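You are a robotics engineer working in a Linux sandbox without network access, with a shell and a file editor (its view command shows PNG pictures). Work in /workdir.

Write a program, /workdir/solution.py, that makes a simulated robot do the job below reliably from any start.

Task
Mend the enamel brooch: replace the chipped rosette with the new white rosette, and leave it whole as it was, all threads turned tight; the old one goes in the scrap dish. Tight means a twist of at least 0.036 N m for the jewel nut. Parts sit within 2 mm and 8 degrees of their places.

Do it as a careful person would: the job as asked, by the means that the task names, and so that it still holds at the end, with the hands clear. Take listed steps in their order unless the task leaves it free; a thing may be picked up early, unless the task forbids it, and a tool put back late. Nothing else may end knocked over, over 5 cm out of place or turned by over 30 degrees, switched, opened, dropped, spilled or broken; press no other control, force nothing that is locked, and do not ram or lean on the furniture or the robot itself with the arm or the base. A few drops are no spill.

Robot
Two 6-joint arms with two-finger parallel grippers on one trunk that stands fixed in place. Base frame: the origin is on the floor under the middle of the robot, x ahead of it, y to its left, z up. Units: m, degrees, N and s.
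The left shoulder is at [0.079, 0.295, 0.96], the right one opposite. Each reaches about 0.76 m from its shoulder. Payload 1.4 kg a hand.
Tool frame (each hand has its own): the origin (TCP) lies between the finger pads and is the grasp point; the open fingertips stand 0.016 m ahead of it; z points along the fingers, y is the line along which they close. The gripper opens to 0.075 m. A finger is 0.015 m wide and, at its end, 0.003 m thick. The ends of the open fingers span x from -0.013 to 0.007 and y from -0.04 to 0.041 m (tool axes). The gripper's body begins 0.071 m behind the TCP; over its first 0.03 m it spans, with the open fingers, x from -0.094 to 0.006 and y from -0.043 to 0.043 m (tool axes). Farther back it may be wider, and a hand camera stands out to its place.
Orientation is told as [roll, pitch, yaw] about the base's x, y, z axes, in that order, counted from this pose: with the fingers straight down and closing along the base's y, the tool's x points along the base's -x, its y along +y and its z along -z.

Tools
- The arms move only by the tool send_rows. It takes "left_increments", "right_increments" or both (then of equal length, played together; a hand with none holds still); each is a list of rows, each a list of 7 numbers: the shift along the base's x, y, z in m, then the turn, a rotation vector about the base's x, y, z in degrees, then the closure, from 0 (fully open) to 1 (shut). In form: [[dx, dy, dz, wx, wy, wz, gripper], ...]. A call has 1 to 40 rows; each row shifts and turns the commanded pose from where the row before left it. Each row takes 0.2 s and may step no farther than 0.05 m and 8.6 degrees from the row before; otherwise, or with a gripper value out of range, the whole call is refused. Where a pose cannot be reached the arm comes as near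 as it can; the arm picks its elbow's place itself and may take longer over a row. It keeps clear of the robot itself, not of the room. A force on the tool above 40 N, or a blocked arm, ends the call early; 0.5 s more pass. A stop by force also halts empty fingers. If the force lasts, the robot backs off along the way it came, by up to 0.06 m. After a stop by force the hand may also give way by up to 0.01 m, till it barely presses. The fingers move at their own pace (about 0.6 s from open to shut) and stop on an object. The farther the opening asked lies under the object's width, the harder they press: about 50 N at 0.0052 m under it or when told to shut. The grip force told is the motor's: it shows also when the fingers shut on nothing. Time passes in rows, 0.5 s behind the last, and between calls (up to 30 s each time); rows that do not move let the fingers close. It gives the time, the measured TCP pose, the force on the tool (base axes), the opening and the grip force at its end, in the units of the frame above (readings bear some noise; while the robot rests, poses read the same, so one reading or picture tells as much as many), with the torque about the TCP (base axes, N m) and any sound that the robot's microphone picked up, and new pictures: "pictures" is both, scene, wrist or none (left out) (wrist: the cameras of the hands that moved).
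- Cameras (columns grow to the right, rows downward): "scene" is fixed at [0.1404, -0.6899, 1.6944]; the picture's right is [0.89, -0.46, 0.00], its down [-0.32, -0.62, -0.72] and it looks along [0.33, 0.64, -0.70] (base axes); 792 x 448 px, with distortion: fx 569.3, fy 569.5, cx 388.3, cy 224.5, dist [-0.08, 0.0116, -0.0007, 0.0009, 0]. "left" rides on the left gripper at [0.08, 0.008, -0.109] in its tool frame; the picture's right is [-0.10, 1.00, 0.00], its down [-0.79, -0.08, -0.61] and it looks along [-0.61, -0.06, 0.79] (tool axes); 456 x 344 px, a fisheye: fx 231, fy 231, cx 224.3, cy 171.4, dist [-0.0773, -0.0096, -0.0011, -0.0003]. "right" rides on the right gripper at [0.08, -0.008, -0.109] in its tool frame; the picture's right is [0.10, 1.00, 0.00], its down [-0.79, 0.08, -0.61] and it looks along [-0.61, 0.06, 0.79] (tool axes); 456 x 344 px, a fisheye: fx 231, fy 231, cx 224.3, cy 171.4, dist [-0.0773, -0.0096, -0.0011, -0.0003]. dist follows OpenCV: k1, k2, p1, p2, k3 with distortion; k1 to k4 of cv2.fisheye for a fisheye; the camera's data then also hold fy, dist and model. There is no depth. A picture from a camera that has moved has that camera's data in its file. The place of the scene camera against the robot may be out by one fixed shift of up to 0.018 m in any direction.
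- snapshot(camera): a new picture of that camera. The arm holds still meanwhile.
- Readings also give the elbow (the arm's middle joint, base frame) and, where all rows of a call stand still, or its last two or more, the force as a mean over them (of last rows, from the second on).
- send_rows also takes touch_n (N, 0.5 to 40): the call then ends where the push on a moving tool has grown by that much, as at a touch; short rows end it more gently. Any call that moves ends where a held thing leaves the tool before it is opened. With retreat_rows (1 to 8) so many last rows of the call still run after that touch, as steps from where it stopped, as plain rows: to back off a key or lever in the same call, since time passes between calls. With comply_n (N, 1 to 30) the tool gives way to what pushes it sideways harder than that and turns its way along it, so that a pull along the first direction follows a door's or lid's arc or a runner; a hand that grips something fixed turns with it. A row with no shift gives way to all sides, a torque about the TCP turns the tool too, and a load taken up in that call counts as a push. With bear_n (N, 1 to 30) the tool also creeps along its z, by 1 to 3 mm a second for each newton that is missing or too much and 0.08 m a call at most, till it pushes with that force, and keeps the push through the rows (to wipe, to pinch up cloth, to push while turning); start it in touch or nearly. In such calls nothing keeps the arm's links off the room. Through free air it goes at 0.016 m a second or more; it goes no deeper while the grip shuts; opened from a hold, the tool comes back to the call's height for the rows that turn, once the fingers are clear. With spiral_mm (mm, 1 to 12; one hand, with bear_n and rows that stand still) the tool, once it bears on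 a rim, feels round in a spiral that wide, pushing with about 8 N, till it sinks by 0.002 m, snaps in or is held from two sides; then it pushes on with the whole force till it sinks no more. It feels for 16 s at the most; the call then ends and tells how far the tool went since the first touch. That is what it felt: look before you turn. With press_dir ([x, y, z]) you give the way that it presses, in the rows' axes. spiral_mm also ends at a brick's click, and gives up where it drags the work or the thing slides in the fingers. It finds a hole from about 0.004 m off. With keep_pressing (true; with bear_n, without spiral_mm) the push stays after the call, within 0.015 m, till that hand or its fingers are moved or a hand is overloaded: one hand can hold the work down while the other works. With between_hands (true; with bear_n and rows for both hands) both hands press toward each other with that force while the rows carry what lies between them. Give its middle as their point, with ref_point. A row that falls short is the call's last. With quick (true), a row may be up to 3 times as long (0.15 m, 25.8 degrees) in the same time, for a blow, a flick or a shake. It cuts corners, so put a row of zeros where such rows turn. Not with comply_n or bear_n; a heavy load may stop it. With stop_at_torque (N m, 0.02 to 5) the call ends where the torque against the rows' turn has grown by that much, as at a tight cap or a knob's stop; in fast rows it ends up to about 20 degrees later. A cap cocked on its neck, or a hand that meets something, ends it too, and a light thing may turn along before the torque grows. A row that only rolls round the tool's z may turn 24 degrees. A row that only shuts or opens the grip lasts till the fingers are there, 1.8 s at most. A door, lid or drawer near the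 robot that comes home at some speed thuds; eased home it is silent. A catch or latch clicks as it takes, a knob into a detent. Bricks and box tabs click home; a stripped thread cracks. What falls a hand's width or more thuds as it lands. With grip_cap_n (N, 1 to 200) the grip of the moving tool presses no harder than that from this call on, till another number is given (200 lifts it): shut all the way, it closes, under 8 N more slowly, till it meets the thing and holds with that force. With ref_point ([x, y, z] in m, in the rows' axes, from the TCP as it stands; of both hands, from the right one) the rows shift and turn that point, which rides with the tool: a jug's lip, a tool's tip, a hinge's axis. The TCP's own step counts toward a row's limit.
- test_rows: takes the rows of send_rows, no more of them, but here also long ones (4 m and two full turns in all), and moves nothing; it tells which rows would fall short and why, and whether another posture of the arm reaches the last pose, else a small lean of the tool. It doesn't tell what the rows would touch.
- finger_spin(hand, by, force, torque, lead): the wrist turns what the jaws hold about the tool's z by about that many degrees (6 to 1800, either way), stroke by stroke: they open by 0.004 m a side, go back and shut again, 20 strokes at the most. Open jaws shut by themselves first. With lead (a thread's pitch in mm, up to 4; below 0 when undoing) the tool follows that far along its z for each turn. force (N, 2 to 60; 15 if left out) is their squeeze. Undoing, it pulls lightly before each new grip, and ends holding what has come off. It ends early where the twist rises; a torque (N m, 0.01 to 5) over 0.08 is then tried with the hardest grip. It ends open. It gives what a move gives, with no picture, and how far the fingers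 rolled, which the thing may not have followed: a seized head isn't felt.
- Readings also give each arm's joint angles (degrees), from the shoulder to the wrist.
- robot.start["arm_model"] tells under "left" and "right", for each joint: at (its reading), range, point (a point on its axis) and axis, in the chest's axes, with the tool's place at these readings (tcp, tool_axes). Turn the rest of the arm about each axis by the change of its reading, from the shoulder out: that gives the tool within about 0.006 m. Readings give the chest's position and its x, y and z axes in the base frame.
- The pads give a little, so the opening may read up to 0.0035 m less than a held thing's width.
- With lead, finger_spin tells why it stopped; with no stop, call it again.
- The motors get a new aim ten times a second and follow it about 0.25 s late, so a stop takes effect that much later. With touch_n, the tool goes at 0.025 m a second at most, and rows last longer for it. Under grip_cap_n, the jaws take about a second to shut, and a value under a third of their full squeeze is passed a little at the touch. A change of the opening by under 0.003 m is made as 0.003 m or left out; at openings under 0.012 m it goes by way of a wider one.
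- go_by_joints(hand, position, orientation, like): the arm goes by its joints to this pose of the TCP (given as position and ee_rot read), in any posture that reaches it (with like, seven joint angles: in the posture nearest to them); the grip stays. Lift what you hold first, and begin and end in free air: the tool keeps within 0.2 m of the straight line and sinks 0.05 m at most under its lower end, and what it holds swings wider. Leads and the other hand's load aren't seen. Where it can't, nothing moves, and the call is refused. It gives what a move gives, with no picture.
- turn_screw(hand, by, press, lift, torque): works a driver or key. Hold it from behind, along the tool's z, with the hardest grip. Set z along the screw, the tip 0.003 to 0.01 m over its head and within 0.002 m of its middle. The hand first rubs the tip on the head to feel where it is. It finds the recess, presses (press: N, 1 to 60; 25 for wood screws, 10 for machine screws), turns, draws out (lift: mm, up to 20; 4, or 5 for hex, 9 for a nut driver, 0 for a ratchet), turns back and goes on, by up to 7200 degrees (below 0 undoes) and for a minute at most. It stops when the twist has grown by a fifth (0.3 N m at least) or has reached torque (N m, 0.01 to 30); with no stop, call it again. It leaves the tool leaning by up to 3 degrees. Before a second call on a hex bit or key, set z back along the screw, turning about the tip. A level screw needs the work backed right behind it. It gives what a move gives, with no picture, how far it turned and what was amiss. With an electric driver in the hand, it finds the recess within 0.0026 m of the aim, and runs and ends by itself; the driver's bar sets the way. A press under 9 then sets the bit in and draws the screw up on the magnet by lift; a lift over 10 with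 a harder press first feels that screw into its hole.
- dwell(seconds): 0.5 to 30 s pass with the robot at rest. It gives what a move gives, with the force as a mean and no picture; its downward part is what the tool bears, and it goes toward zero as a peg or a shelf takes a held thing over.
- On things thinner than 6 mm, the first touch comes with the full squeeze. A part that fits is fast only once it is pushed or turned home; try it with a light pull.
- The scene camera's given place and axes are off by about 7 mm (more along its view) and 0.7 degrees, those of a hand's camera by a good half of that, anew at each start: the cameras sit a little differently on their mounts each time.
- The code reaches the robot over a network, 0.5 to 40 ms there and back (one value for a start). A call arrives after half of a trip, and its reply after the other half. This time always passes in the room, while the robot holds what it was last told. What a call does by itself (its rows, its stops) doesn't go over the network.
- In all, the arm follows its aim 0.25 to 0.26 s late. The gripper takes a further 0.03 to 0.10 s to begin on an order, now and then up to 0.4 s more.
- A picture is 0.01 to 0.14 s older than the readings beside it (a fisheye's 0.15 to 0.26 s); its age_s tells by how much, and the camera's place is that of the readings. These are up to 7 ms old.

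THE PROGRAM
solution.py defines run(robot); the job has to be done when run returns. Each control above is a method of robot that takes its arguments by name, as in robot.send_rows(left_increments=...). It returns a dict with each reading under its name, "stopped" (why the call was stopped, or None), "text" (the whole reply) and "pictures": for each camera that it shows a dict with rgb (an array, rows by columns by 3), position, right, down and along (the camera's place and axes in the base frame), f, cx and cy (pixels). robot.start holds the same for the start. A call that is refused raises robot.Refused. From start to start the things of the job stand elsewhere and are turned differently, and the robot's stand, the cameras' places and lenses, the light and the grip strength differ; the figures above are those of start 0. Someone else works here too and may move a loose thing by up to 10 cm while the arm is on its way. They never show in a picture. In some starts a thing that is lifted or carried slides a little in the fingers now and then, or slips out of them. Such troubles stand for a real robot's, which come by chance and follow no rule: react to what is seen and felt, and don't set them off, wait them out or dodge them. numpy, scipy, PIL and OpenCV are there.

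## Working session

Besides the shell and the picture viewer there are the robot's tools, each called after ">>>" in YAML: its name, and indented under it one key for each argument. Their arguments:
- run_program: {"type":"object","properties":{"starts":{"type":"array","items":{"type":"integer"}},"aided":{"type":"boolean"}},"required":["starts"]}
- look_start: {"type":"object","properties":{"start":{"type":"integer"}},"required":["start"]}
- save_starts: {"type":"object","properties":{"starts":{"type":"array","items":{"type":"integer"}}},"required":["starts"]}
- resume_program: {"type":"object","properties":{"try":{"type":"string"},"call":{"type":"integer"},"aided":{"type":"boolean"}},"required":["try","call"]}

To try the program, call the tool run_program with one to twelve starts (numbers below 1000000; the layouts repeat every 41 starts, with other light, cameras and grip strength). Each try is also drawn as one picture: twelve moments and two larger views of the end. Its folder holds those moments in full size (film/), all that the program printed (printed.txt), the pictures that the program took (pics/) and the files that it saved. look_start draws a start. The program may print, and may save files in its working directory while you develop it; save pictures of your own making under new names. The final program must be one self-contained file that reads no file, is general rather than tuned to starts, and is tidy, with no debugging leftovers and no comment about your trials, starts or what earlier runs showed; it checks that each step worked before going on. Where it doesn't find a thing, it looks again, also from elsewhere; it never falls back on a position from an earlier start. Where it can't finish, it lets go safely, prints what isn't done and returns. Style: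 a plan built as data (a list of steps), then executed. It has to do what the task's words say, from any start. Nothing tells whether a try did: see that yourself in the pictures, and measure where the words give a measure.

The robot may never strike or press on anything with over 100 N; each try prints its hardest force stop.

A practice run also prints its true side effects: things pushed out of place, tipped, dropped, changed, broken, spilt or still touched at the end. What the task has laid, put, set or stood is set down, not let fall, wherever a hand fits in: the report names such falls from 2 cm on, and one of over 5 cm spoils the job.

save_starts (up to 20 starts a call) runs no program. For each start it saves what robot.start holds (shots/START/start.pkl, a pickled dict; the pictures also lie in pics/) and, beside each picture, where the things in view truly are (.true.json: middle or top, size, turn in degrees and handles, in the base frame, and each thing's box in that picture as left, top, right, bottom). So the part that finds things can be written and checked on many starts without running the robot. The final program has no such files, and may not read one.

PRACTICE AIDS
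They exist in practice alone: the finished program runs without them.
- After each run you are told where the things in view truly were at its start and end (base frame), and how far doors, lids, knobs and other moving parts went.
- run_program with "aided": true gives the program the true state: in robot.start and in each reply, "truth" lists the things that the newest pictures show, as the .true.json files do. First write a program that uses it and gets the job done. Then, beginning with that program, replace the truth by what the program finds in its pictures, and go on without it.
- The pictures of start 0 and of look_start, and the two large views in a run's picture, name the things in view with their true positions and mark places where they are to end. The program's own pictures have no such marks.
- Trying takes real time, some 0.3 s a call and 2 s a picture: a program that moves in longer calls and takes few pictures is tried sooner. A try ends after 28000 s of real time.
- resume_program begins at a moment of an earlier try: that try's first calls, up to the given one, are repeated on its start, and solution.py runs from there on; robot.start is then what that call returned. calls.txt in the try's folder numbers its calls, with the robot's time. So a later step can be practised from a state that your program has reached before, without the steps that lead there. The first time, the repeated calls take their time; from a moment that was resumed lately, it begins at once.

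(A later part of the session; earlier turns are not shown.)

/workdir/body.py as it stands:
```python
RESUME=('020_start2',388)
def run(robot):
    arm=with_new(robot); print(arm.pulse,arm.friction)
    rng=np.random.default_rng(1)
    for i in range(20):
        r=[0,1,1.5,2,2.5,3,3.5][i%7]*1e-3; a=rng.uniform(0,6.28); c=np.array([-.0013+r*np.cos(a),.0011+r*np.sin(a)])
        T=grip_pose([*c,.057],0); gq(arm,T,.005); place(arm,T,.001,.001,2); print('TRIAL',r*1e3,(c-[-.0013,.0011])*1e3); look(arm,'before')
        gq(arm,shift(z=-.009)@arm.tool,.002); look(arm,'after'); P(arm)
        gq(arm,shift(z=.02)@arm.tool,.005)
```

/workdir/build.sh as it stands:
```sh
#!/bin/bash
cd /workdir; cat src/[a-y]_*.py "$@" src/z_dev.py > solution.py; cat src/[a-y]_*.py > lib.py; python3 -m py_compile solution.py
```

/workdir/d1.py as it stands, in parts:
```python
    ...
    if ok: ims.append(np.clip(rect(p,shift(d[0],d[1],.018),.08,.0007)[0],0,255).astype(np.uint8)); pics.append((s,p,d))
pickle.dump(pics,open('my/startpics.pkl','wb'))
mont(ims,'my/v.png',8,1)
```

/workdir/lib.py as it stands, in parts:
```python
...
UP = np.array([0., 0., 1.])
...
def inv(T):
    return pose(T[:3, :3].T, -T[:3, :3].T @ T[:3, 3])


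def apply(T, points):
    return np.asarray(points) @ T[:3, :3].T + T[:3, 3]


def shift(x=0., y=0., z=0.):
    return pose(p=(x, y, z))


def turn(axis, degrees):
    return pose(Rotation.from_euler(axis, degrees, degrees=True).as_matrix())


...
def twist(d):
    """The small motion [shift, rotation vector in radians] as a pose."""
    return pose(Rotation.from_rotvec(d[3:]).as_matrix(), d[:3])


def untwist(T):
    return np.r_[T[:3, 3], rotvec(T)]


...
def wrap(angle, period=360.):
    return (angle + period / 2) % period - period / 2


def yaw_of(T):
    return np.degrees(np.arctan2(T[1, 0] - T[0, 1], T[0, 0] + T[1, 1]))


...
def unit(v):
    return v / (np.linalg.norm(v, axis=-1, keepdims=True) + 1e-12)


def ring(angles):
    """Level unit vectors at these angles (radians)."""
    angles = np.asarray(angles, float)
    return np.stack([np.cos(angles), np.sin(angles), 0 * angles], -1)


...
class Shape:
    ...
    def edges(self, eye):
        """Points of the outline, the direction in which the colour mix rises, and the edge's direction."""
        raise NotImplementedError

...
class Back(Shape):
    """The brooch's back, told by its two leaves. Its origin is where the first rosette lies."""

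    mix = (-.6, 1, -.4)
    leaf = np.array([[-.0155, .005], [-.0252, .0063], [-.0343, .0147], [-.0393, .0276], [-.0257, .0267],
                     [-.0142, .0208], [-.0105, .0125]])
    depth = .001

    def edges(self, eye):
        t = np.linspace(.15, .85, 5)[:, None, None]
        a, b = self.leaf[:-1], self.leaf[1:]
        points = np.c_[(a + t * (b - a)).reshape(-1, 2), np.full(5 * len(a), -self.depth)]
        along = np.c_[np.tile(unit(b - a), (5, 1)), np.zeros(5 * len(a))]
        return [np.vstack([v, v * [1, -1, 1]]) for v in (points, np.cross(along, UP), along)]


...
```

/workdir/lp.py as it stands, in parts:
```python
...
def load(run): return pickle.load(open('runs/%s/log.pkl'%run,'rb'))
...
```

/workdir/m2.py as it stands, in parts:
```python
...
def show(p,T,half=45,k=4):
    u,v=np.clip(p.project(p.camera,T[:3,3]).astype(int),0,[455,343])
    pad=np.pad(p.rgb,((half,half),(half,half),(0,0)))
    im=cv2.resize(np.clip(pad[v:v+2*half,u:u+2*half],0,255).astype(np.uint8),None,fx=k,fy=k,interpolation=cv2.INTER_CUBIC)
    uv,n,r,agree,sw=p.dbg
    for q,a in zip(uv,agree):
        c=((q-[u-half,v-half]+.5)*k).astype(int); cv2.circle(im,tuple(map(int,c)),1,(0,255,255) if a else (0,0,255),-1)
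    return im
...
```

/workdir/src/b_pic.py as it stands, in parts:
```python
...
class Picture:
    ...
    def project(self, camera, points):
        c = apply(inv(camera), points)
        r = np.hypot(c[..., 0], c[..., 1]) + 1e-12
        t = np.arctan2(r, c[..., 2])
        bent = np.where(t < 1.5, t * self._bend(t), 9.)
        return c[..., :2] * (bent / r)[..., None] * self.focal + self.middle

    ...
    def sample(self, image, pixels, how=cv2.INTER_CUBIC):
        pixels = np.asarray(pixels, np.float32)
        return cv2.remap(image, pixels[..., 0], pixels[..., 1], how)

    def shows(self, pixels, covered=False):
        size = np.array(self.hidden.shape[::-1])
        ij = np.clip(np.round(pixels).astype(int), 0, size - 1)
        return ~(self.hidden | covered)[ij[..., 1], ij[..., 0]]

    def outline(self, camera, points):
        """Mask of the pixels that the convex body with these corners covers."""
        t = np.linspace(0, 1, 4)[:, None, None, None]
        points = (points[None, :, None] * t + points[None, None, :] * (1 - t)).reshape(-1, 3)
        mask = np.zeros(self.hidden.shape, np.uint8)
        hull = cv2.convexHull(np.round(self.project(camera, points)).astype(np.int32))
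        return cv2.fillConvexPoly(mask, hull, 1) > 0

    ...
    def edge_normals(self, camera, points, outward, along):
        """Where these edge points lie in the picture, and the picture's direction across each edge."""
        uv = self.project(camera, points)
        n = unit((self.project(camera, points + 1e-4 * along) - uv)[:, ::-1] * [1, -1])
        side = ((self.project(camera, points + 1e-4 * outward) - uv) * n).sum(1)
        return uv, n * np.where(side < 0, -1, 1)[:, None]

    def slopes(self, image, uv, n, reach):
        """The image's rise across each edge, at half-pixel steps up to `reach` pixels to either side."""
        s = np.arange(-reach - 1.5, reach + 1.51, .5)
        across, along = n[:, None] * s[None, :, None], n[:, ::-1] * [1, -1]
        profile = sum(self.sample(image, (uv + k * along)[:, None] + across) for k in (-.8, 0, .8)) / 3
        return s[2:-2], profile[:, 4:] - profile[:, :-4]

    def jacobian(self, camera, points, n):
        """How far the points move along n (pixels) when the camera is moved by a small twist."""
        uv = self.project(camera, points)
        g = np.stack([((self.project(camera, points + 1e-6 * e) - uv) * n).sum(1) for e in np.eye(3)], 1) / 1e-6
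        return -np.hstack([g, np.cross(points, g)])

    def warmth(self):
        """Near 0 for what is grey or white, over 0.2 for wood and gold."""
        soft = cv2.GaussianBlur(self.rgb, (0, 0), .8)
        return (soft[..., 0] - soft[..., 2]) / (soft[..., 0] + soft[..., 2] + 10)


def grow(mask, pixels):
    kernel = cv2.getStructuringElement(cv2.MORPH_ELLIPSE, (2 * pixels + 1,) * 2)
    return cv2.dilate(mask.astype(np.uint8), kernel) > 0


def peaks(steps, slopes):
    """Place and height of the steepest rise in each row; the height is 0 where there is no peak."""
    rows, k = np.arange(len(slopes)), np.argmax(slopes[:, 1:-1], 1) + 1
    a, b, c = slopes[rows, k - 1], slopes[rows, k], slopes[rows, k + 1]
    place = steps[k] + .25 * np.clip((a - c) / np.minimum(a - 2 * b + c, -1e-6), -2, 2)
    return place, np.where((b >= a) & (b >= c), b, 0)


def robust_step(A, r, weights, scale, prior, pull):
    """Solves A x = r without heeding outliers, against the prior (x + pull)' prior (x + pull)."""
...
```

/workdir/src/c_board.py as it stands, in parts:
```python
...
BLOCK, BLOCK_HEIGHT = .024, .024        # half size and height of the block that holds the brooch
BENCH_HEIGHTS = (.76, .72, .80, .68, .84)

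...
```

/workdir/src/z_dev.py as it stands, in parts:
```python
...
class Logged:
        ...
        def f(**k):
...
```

View /workdir/my/v.png

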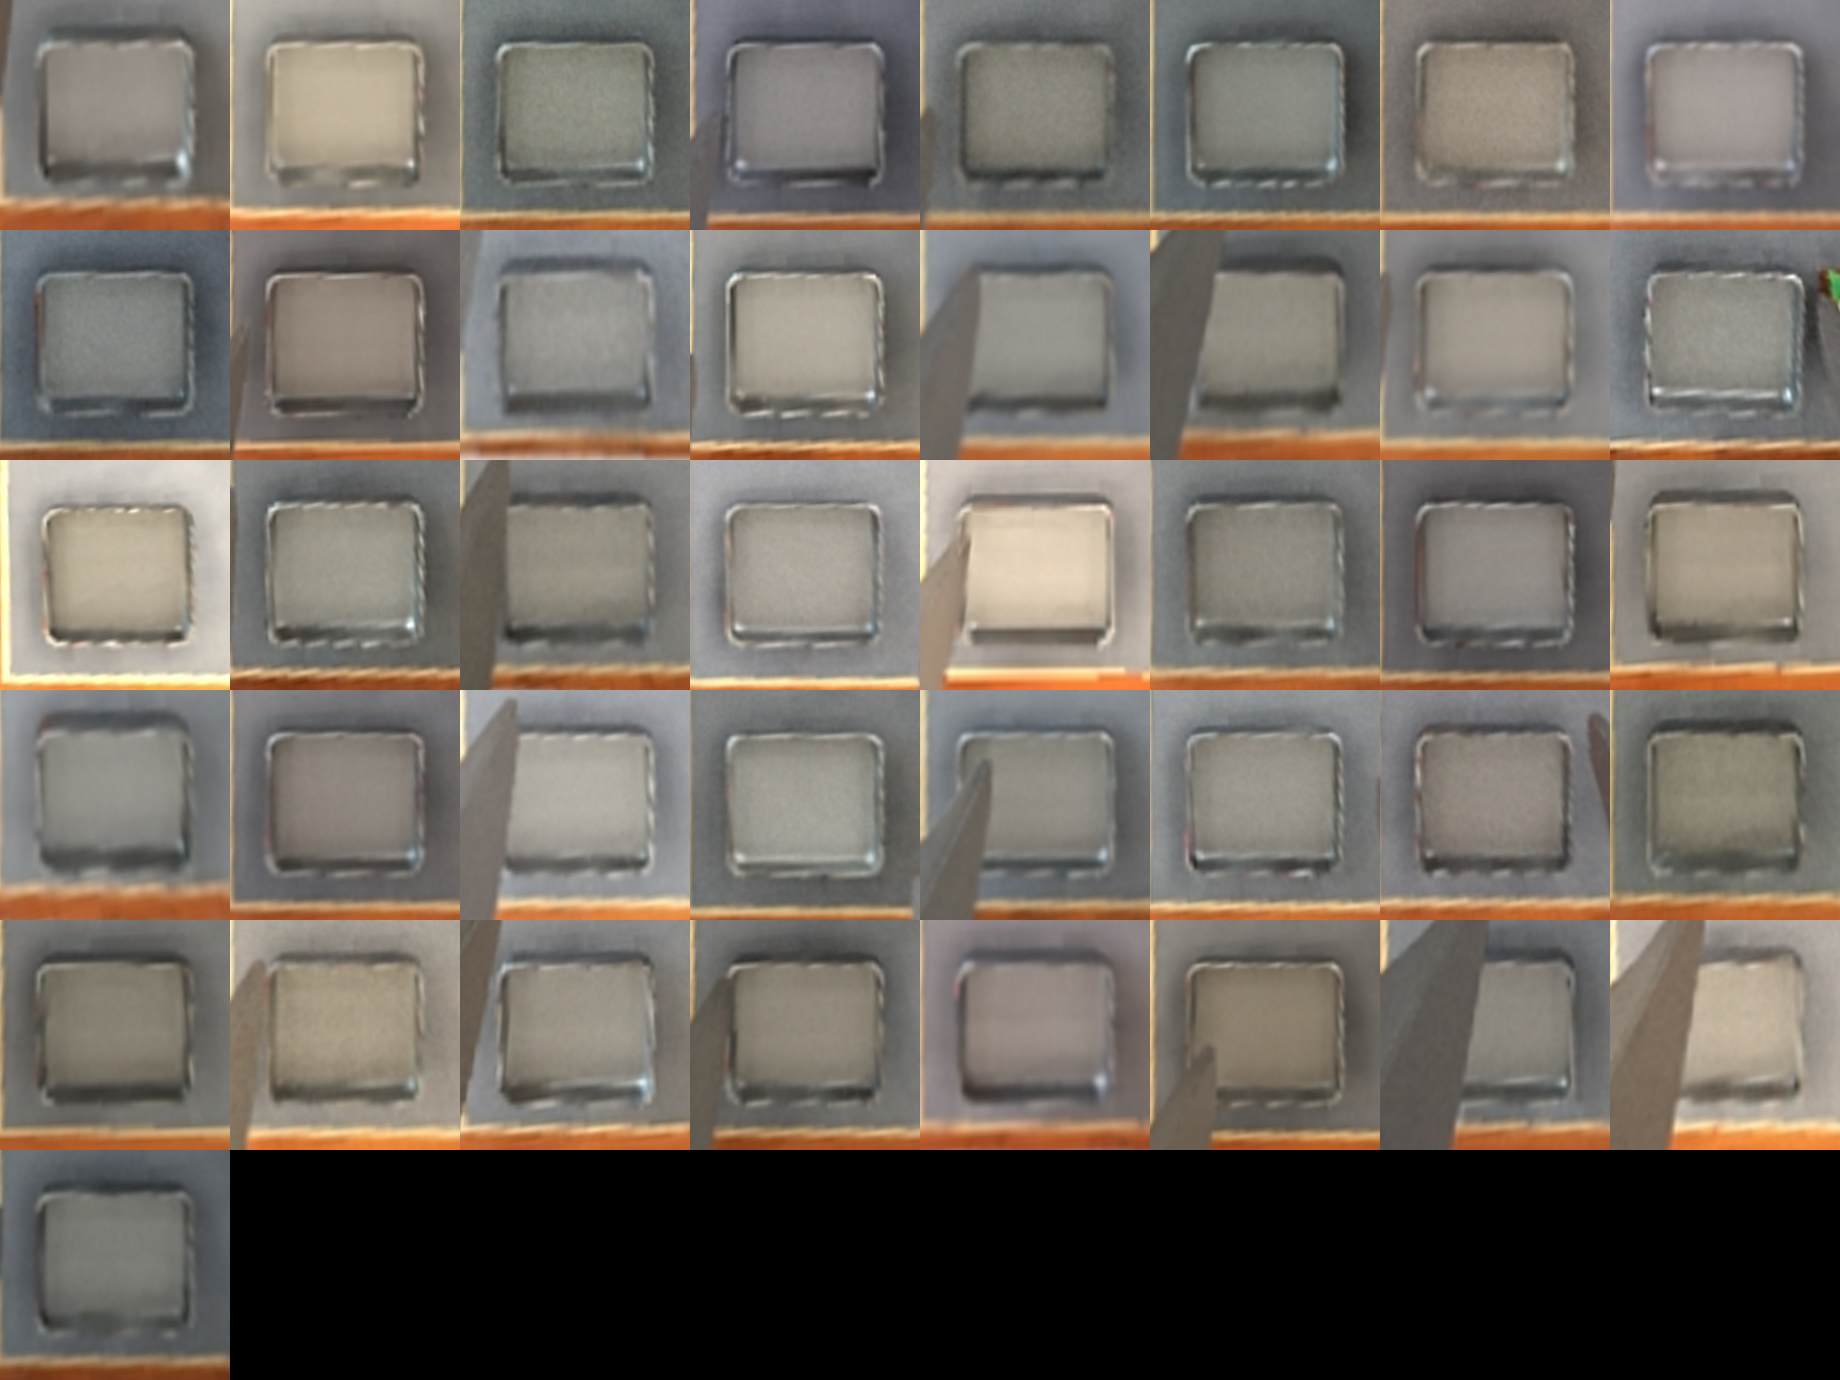

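```bash
cd /workdir; cat > src/e_parts.py <<'E'
# ---------------------------------------------------------------- what the things look like

CELL = .002
GRID = np.stack(np.meshgrid(np.arange(-.2, .14, CELL), np.arange(-.35, .35, CELL), indexing="ij"), -1)


def top_view(picture, image, z, covered):
    """An image as seen from above on the plane at height z, and which of its cells truly show."""
    pixels = picture.project(picture.camera, np.dstack([GRID, np.full(GRID.shape[:2], z)]))
    return picture.sample(image, pixels, cv2.INTER_LINEAR), picture.shows(pixels, covered).astype(np.float32)


def mean_over(region, top, seen):
    """The mean of what shows in this region round each cell, and the share of the region that shows."""
    region = region.astype(np.float32) / region.sum()
    total, share = (cv2.filter2D(a, -1, region, borderType=cv2.BORDER_CONSTANT) for a in (top * seen, seen))
    return total / np.maximum(share, .05), share


def patch(half):
    return np.stack(np.meshgrid(*[np.arange(-int(half / CELL), int(half / CELL) + 1) * CELL] * 2, indexing="ij"), -1)


class Shape:
    """A thing with an outline. Its frame has the origin under its middle."""

    radius = height = face = 0.         # `face` is the height of its coloured surface
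    period = 360.                       # the turn after which it looks the same
    mix = (1, 0, -1)                    # a colour mix that rises across its outline
    tint, least_tint = mix, 0           # a colour mix in which it stands out from other things

    def edges(self, eye):
        """Points of the outline, the direction in which the colour mix rises, and the edge's direction."""
        raise NotImplementedError

    def corners(self):
        rim = 1.05 * self.radius * ring(np.arange(10) * np.pi / 5)
        return np.vstack([rim, rim + self.height * UP])

    def fit(self, picture, guess, sigma, covered, reach=4):
        """Refines a pose on the outline. Gives the pose and the share of the edge points that agree."""
        image, T, swell = picture.rgb @ np.array(self.mix, np.float32), guess, 0.
        prior = np.diag(1 / np.r_[sigma[:3], np.radians(sigma[3:]), .4] ** 2) * .5 ** 2
        for reach, scale in ((reach, reach / 2), (3, 1), (2, .6), (2, .4), (1.5, .3)):
            camera = inv(T) @ picture.camera
            points, rising, along = self.edges(camera[:3, 3])
            uv, n = picture.edge_normals(camera, points, rising, along)
            seen = picture.shows(uv, covered)
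            if seen.sum() < 8:
                return guess, 0.
            r, rise = peaks(*picture.slopes(image, uv[seen] + swell * n[seen], n[seen], reach))
            good = rise > 10
            A = np.c_[-picture.jacobian(camera, points[seen], n[seen]), np.ones(len(r))]
            weights = good * rise ** 2 / (rise ** 2 + 20 ** 2)
            x, _ = robust_step(A, r, weights, scale, prior, np.r_[untwist(inv(guess) @ T), swell])
            T, swell = T @ twist(x[:6]), swell + x[6]
        agree = good & (np.abs(r - A @ x) < .8) & (abs(swell) < 1.2)
        picture.dbg = (uv[seen], n[seen], r, agree, swell)
        return T, agree.sum() / max(seen.sum(), .4 * len(seen))

    def fit_any_turn(self, picture, guess, sigma, covered):
        turns = np.array([0, .25, -.25, .5]) * self.period if self.period < 360 else [0]
        fits = [self.fit(picture, guess @ turn("z", angle), sigma, covered, 5) for angle in turns]
        return max(fits, key=lambda found: found[1])

    def likely_places(self, picture, covered, count=5):
        """Rays from the camera toward the spots that have most nearly this thing's colour and size."""
        top, seen = top_view(picture, picture.rgb @ np.array(self.tint, np.float32), self.face + .004, covered)
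        r = np.linalg.norm(patch(self.radius + .012), axis=-1)
        inside, share = mean_over(r < .9 * self.radius, top, seen)
        score = (inside - mean_over((r > self.radius + .002) & (r < self.radius + .011), top, seen)[0]) * (share > .6)
        for _ in range(count):
            best = np.unravel_index(np.argmax(score), score.shape)
            if score[best] > self.least_tint:
                yield np.r_[GRID[best], self.face + .004] - picture.camera[:3, 3]
            score[np.linalg.norm(GRID - GRID[best], axis=-1) < self.radius + .004] = 0


class Rosette(Shape):
    height, face, least_tint = .0056, .0037, 15

    def __init__(self, radius, petals, mix, tint):
        self.radius, self.petals, self.period, self.mix, self.tint = radius, petals, 360 / petals, mix, tint
        self.middle = radius / (1 + np.sin(np.pi / petals))     # of the round end of a petal

    def edges(self, eye):
        petal, angle = np.meshgrid(np.arange(self.petals) * 2 * np.pi / self.petals, np.linspace(-1.35, 1.35, 9))
        u = ring((petal + angle).ravel())
        points = self.middle * ring(petal.ravel()) + (self.radius - self.middle - .0006) * u + self.face * UP
        return points, -u, np.cross(UP, u)


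class Nut(Shape):
    radius, height, face = .007, .012, .009
    tint, least_tint = (1, -1.3, 0), 35
    circles = np.array([[.0068, 0], [.0068, .006], [.0036, .012]])      # radius and height

    def edges(self, eye):
        u = ring(np.arange(28) * np.pi / 14)
        rings = self.circles[:, :1, None] * u + self.circles[:, 1:, None] * UP
        shadow = eye + (rings - eye) * eye[2] / (eye[2] - rings[..., 2:])
        return rings[np.argmax((shadow * u).sum(-1), 0), np.arange(len(u))], -u, np.cross(UP, u)


class Back(Shape):
    """The brooch's back, told by its two leaves. Its origin is where the first rosette lies."""

    mix = (-.6, 1, -.4)
    leaf = np.array([[-.0155, .005], [-.0252, .0063], [-.0343, .0147], [-.0393, .0276], [-.0257, .0267],
                     [-.0142, .0208], [-.0105, .0125]])

    def edges(self, eye):
        t = np.linspace(.15, .85, 5)[:, None, None]
        a, b = self.leaf[:-1], self.leaf[1:]
        points = np.c_[(a + t * (b - a)).reshape(-1, 2), np.full(5 * len(a), -.001)]
        along = np.c_[np.tile(unit(b - a), (5, 1)), np.zeros(5 * len(a))]
        return [np.vstack([v, v * [1, -1, 1]]) for v in (points, np.cross(along, UP), along)]

    def corners(self):
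        half = np.c_[np.vstack([self.leaf, [[.006, .016], [.016, .006]]]), np.zeros(len(self.leaf) + 2)]
        return np.vstack([half, half * [1, -1, 1]])


class Dish(Shape):
    half, height, floor = np.array([.05, .055]), .018, .004

    def corners(self):
        return np.array([[x * self.half[0], y * self.half[1], z]
                         for x in (-1, 1) for y in (-1, 1) for z in (0, self.height)])

    def find(self, picture, covered):
        """The likeliest pose of the shiny dish, whose rim is busy and whose floor is plain, and its score."""
        grey = np.log(cv2.GaussianBlur(picture.rgb[..., 1], (0, 0), .6) + 20)
        top, seen = top_view(picture, grey, .013, covered | grow(picture.warmth() > .2, 2))
        seen = cv2.erode(seen, np.ones((3, 3)))
        slope = [cv2.Sobel(top, cv2.CV_32F, *d) / 8 for d in ((0, 1), (1, 0))]
        busy = np.minimum(np.hypot(*slope), .08)
        best = (0, None)
        for yaw in range(-90, 90, 6):
            axes = turn("z", yaw)[:2, :2]
            u = patch(.08) @ axes
            floor, share = mean_over((np.abs(u) < self.half - .018).all(-1), busy, seen)
            score = (share > .4) * 1.
            for k in (0, 1):
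                across = np.minimum(np.abs(slope[0] * axes[0, k] + slope[1] * axes[1, k]), .08).astype(np.float32)
                for s in (1, -1):
                    side = (np.abs(s * u[..., k] - self.half[k] + .003) < .0045) & (np.abs(u[..., 1 - k]) < .043)
                    rim, share = mean_over(side, across, seen)
                    score *= np.where(share > .3, np.maximum(rim - floor, 0), .006) ** .25
            cell = np.unravel_index(np.argmax(score), score.shape)
            best = max(best, (score[cell], shift(*GRID[cell]) @ turn("z", yaw)), key=lambda b: b[0])
        return best[1], best[0]


WHITE = Rosette(.029, 8, (0, .2, .8), (0, .2, .8))
PINK = Rosette(.0219, 6, (.5, -1, .5), (.3, -1, .7))
YELLOW = Rosette(.0148, 6, (0, 1, -1), (-.3, 1, -.9))
NUT, BACK, DISH = Nut(), Back(), Dish()
E
python3 - <<'E'
s=open('/workdir/src/b_pic.py').read()
s=s.replace('''    def warmth(self):''','''    def balance(self, grey_points):
        """Takes out the colour cast and evens the brightness, by points that are known to be grey."""
        pixels = self.project(self.camera, grey_points)
        pixels = pixels[self.shows(pixels, self.covered)]
        if len(pixels) > 10:
            grey = np.median(self.sample(self.rgb, pixels[None])[0], 0)
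            self.rgb = self.rgb * (np.sqrt(100 * grey.mean()) / grey).astype(np.float32)

    def warmth(self):''')
open('/workdir/src/b_pic.py','w').write(s)
s=open('/workdir/src/c_board.py').read()
s=s.replace("BENCH_HEIGHTS =","MAT_POINTS = np.array([[x, y, 0] for x in np.linspace(-.09, .09, 7) for y in np.linspace(-.22, .22, 15)])\nBENCH_HEIGHTS =")
open('/workdir/src/c_board.py','w').write(s)
E
./build.sh exp_common.py body.py; cat > d2.py <<'E'
from lib import *
import pickle,time
np.set_printoptions(precision=1,suppress=True,linewidth=200)
for s,p,d in pickle.load(open('my/startpics.pkl','rb')):
    t=time.time(); p.balance(MAT_POINTS)
    cov=p.outline(p.camera,apply(shift(z=.027),WHITE.corners()))|p.outline(p.camera,apply(shift(z=.027),BACK.corners()))
    T,sc=DISH.find(p,cov); t1=time.time()-t
    r=[]
    for ray in WHITE.likely_places(p,cov):
        c=p.camera[:3,3]+ray*(.0117-p.camera[2,3])/ray[2]
        W,sh=WHITE.fit_any_turn(p,shift(c[0],c[1],.008),np.array([.004,.004,.0003,1,1,12]),cov); r.append((round(float(sh),2),*np.round(W[:2,3]*1e3,1).tolist(),round(float(wrap(yaw_of(W),45)),1)))
    B,sh=BACK.fit(p,shift(z=.027),np.array([.002,.002,.0003,.5,.5,3]),p.outline(p.camera,apply(shift(z=.027),WHITE.corners())))
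    ys=[]
    for shape,z,above in ((WHITE,.027,PINK),(PINK,.0326,YELLOW),(YELLOW,.0382,NUT)):
        W,s2=shape.fit_any_turn(p,shift(z=z),np.array([.001,.001,.0003,1,1,12]),p.outline(p.camera,apply(shift(z=z+.0056),above.corners()))); ys+=['%5.1f(%.2f)'%((yaw_of(W)+15)%shape.period-15,s2)]
    r.sort(reverse=True)
    print(s,(T[:2,3]-d[:2])*1e3,'%3d %.3f'%(yaw_of(T),sc),r[:1],[x[0] for x in r[1:]],B[:2,3]*1e3,'%.1f %.2f'%(yaw_of(B),sh),*ys,'t %.1f %.1f'%(t1,time.time()-t))
E
python3 d2.py
```

```text
0 [2. 2.]   0 0.047 [(1.0, -39.4, 94.8, 9.0)] [0.35, 0.35, 0.32, 0.21] [0. 0.] 0.0 0.00 -10.9(0.38)   0.0(0.00)   0.0(0.00) t 0.8 0.9
1 [-6.  0.]   0 0.042 [(1.0, -40.3, 95.0, 10.2)] [0.38, 0.28, 0.27, 0.25] [-0.2  0.7] 1.9 1.00   0.8(0.79)  28.7(1.00)  27.8(0.92) t 0.8 0.9
2 [-4.  2.]   0 0.046 [(1.0, -39.8, 95.0, 9.8)] [0.4, 0.36, 0.28, 0.28] [0.4 0.6] 1.3 1.00  -0.5(0.91)  30.5(1.00)  32.0(0.95) t 0.8 0.9
3 [-6.  2.]   0 0.055 [(1.0, -40.0, 95.3, 9.9)] [0.43, 0.42, 0.38, 0.26] [0.1 0.4] 0.2 0.97  -1.3(0.78)  29.4(0.97)  32.9(0.97) t 0.8 0.9
4 [0. 2.]   0 0.044 [(1.0, -40.0, 95.3, 10.0)] [0.5, 0.31, 0.29, 0.26] [0.4 0.5] 0.4 0.97  -0.9(0.89)  31.1(1.00)  28.9(0.90) t 0.8 0.9
5 [-2.  2.]   0 0.054 [(1.0, -39.8, 95.2, 10.0)] [0.38, 0.35, 0.35, 0.31] [0.6 0.2] 0.3 1.00  -1.0(0.98)  28.8(1.00)  28.9(0.98) t 0.8 0.9
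6 [-2.  2.]   0 0.043 [(1.0, -40.0, 95.2, 9.9)] [0.36, 0.31, 0.22, 0.19] [0.2 0.4] 0.7 1.00  -0.8(0.94)  30.6(1.00)  29.6(0.93) t 0.8 1.0
7 [-4.  2.]   0 0.040 [(1.0, -39.9, 94.8, 9.7)] [0.28, 0.24, 0.22, 0.19] [0.5 0.6] 1.5 1.00  -1.1(0.78)  29.9(1.00)  33.9(0.95) t 0.8 1.0
8 [-4.  2.]   0 0.047 [(1.0, -40.3, 95.2, 9.8)] [0.4, 0.26, 0.25, 0.24] [0.1 0.4] 1.1 1.00  -0.9(0.95)  28.7(0.97)  28.7(0.98) t 0.8 1.0
9 [-6.  0.]   0 0.052 [(1.0, -39.9, 95.3, 10.2)] [0.4, 0.28, 0.25, 0.24] [0.3 0.7] 1.1 1.00  -1.1(1.00)  31.4(1.00)  27.6(0.95) t 0.8 0.9
10 [-10.   2.]   0 0.043 [(1.0, -39.8, 95.2, 8.8)] [0.32, 0.28, 0.26, 0.21] [0.4 0.2] -0.7 0.67  -1.0(0.69)  23.1(0.83)  35.8(0.79) t 0.8 1.0
11 [-4.  2.]   0 0.055 [(1.0, -39.7, 94.6, 9.6)] [0.5, 0.44, 0.33, 0.28] [0.6 0.1] 0.7 1.00  -0.4(1.00)  31.6(1.00)  31.9(0.95) t 0.8 1.0
12 [-6. -2.]   0 0.028 [(1.0, -39.4, 95.2, 9.4)] [0.36, 0.33, 0.25, 0.12] [0.8 1. ] 1.7 1.00  -1.2(0.66)  26.1(0.60)   0.0(0.00) t 0.8 0.9
13 [2. 0.]   0 0.029 [(0.38, -93.0, -218.8, -20.4)] [0.37, 0.33, 0.31, 0.26] [-0.8 -0.6] -0.6 0.80  -1.5(0.80)  29.0(1.00)  27.8(0.88) t 0.8 0.9
14 [-4.  2.]   0 0.034 [(1.0, -40.2, 95.2, 9.8)] [0.22, 0.21, 0.14, 0.14] [-0.2 -0.2] 0.2 0.67  -3.3(0.49)   0.0(0.00)   0.0(0.00) t 0.8 0.9
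15 [-4. -1.]   0 0.046 [(1.0, -40.1, 95.0, 10.0)] [0.36, 0.31, 0.26, 0.21] [0.  0.2] 1.0 0.96  -2.9(0.59)  34.7(0.56)   0.0(0.00) t 0.8 0.9
16 [0. 4.]   0 0.048 [(1.0, -38.2, 93.1, 11.0)] [0.3, 0.29, 0.23, 0.21] [ 2.  -1.1] 1.2 1.00   0.5(0.96)  32.0(0.89)  33.0(0.95) t 0.8 0.9
17 [0. 0.]   0 0.048 [(1.0, -39.9, 95.3, 10.0)] [0.49, 0.35, 0.21, 0.18] [-0.4  0.2] 0.7 0.67 -11.0(0.24)   0.0(0.00)   0.0(0.00) t 0.9 1.0
18 [-6.  2.]   6 0.040 [(1.0, -39.5, 95.0, 9.8)] [0.43, 0.35, 0.32, 0.28] [0.5 0.2] 0.7 0.38  -0.3(0.62)  25.7(0.56)   0.0(0.00) t 0.9 1.0
19 [-2.  0.]   0 0.043 [(1.0, -39.9, 94.8, 10.0)] [0.42, 0.32, 0.32, 0.25] [ 0.8 -0.2] 0.1 1.00   0.2(0.96)  31.4(1.00)  31.3(0.95) t 0.9 1.0
20 [-6.  0.]   0 0.031 [(1.0, -39.7, 95.2, 10.1)] [0.43, 0.38, 0.38, 0.29] [0.4 0.6] 0.7 1.00  -1.1(0.88)  30.6(1.00)  31.0(0.97) t 0.8 1.0
21 [-6.  2.]   0 0.047 [(1.0, -39.7, 94.7, 9.8)] [0.44, 0.42, 0.42, 0.25] [0.7 0.3] 1.3 1.00  -0.9(0.93)  30.3(1.00)  29.9(0.95) t 0.9 1.0
22 [-2.  2.]   0 0.051 [(1.0, -39.9, 95.1, 10.1)] [0.4, 0.35, 0.26, 0.19] [0.3 0.8] 1.6 1.00  -0.3(0.98)  28.0(1.00)  31.8(1.00) t 0.8 1.0
23 [-8.  0.]   0 0.044 [(1.0, -39.9, 95.1, 10.6)] [0.38, 0.34, 0.29, 0.28] [-0.2 -0.1] 0.2 0.38   0.0(0.00)   0.0(0.00)   0.0(0.00) t 0.8 0.9
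24 [-12.  -2.]   0 0.039 [(0.52, 133.7, -230.9, 3.8)] [0.48, 0.4, 0.26, 0.25] [0. 0.] 0.0 0.00   0.0(0.00)   0.0(0.00)   0.0(0.00) t 0.8 0.9
25 [-4.  2.]   0 0.048 [(1.0, -39.9, 94.9, 10.0)] [0.44, 0.35, 0.25, 0.24] [0.2 0.3] 1.0 1.00  -0.4(0.84)  29.9(1.00)  30.4(1.00) t 0.8 1.0
26 [-6.  2.]   0 0.029 [(1.0, -39.5, 95.2, 9.5)] [0.39, 0.36, 0.24, 0.22] [1.2 0.2] 0.2 0.67  -2.2(0.87)  25.8(1.00)  37.1(0.97) t 0.9 1.0
27 [-2.  0.]   0 0.048 [(1.0, -39.7, 94.7, 10.1)] [0.38, 0.35, 0.32, 0.26] [0.9 0.2] 0.7 1.00   0.2(0.92)  31.4(0.95)  28.9(0.90) t 0.8 1.0
28 [-6. -6.]  -6 0.032 [(1.0, -39.9, 95.4, 10.3)] [0.41, 0.3, 0.29, 0.26] [0.1 1.3] 1.5 1.00  -1.2(0.90)  29.8(0.88)  39.0(0.51) t 0.8 1.0
29 [-4.  0.]   0 0.044 [(1.0, -40.0, 95.2, 9.5)] [0.53, 0.38, 0.26, 0.26] [0.2 0.2] 0.7 1.00  -1.5(0.85)  28.8(1.00)  31.5(0.93) t 0.8 1.0
30 [-6. -2.]   0 0.052 [(1.0, -40.1, 95.2, 10.1)] [0.39, 0.35, 0.35, 0.22] [0.5 0.4] 0.9 1.00   1.8(0.69)  33.3(1.00)  30.1(1.00) t 0.8 1.0
31 [-10.   0.]   0 0.040 [(1.0, -39.9, 95.7, 9.2)] [0.32, 0.28, 0.28, 0.25] [0. 0.] 0.0 0.00   0.0(0.00)   0.0(0.00)   0.0(0.00) t 0.8 0.9
32 [-8.  0.]   0 0.047 [(1.0, -39.9, 95.1, 9.8)] [0.42, 0.42, 0.36, 0.31] [-0.2  0.1] -0.1 0.67  15.5(0.31)   0.0(0.00)   0.0(0.00) t 0.8 0.9
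33 [-6.  0.]   0 0.043 [(1.0, -39.8, 95.2, 10.4)] [0.47, 0.38, 0.29, 0.18] [-0.1  0.6] 0.7 0.54   0.3(0.42)   0.0(0.00)   0.0(0.00) t 0.9 1.0
34 [-6.  2.]   0 0.046 [(1.0, -39.4, 95.4, 10.1)] [0.38, 0.29, 0.29, 0.28] [0.7 0.6] 0.2 0.42  -1.0(0.62)  24.9(0.56)   0.0(0.00) t 0.9 1.0
35 [-6.  2.] -18 0.030 [(1.0, -40.2, 95.5, 10.0)] [0.43, 0.36, 0.28, 0.17] [0.  0.8] 0.9 0.96  -3.2(0.49)   0.0(0.00)   0.0(0.00) t 0.9 1.0
36 [2. 2.]   0 0.049 [(1.0, -39.7, 95.1, 10.2)] [0.35, 0.32, 0.31, 0.29] [-0.8  0.1] 0.3 0.58   0.0(0.00)   0.0(0.00)   0.0(0.00) t 0.9 1.0
37 [-4.  2.]   0 0.050 [(1.0, -40.0, 95.2, 9.8)] [0.4, 0.4, 0.32, 0.28] [0.5 0.5] 0.9 1.00  -0.8(0.93)  29.4(1.00)  29.4(1.00) t 0.9 1.0
38 [0. 2.]   0 0.029 [(0.87, -39.5, 96.0, 13.2)] [0.33, 0.32, 0.32, 0.29] [-0.6  1.4] 1.7 1.00  -1.8(0.92)  30.7(1.00)  32.6(0.93) t 0.9 1.0
39 [-10.   0.]   0 0.026 [(0.44, -181.8, -207.2, 17.1)] [0.33, 0.28, 0.26, 0.24] [-0.5  0.5] 1.1 1.00   0.3(0.87)  29.3(0.97)  25.8(0.86) t 0.8 1.0
40 [-6.  0.]   0 0.042 [(1.0, -40.1, 95.6, 9.9)] [0.47, 0.35, 0.24, 0.21] [0.2 0.5] 1.0 1.00  -0.8(0.69)  30.9(0.79)  27.3(0.60) t 0.8 1.0
```

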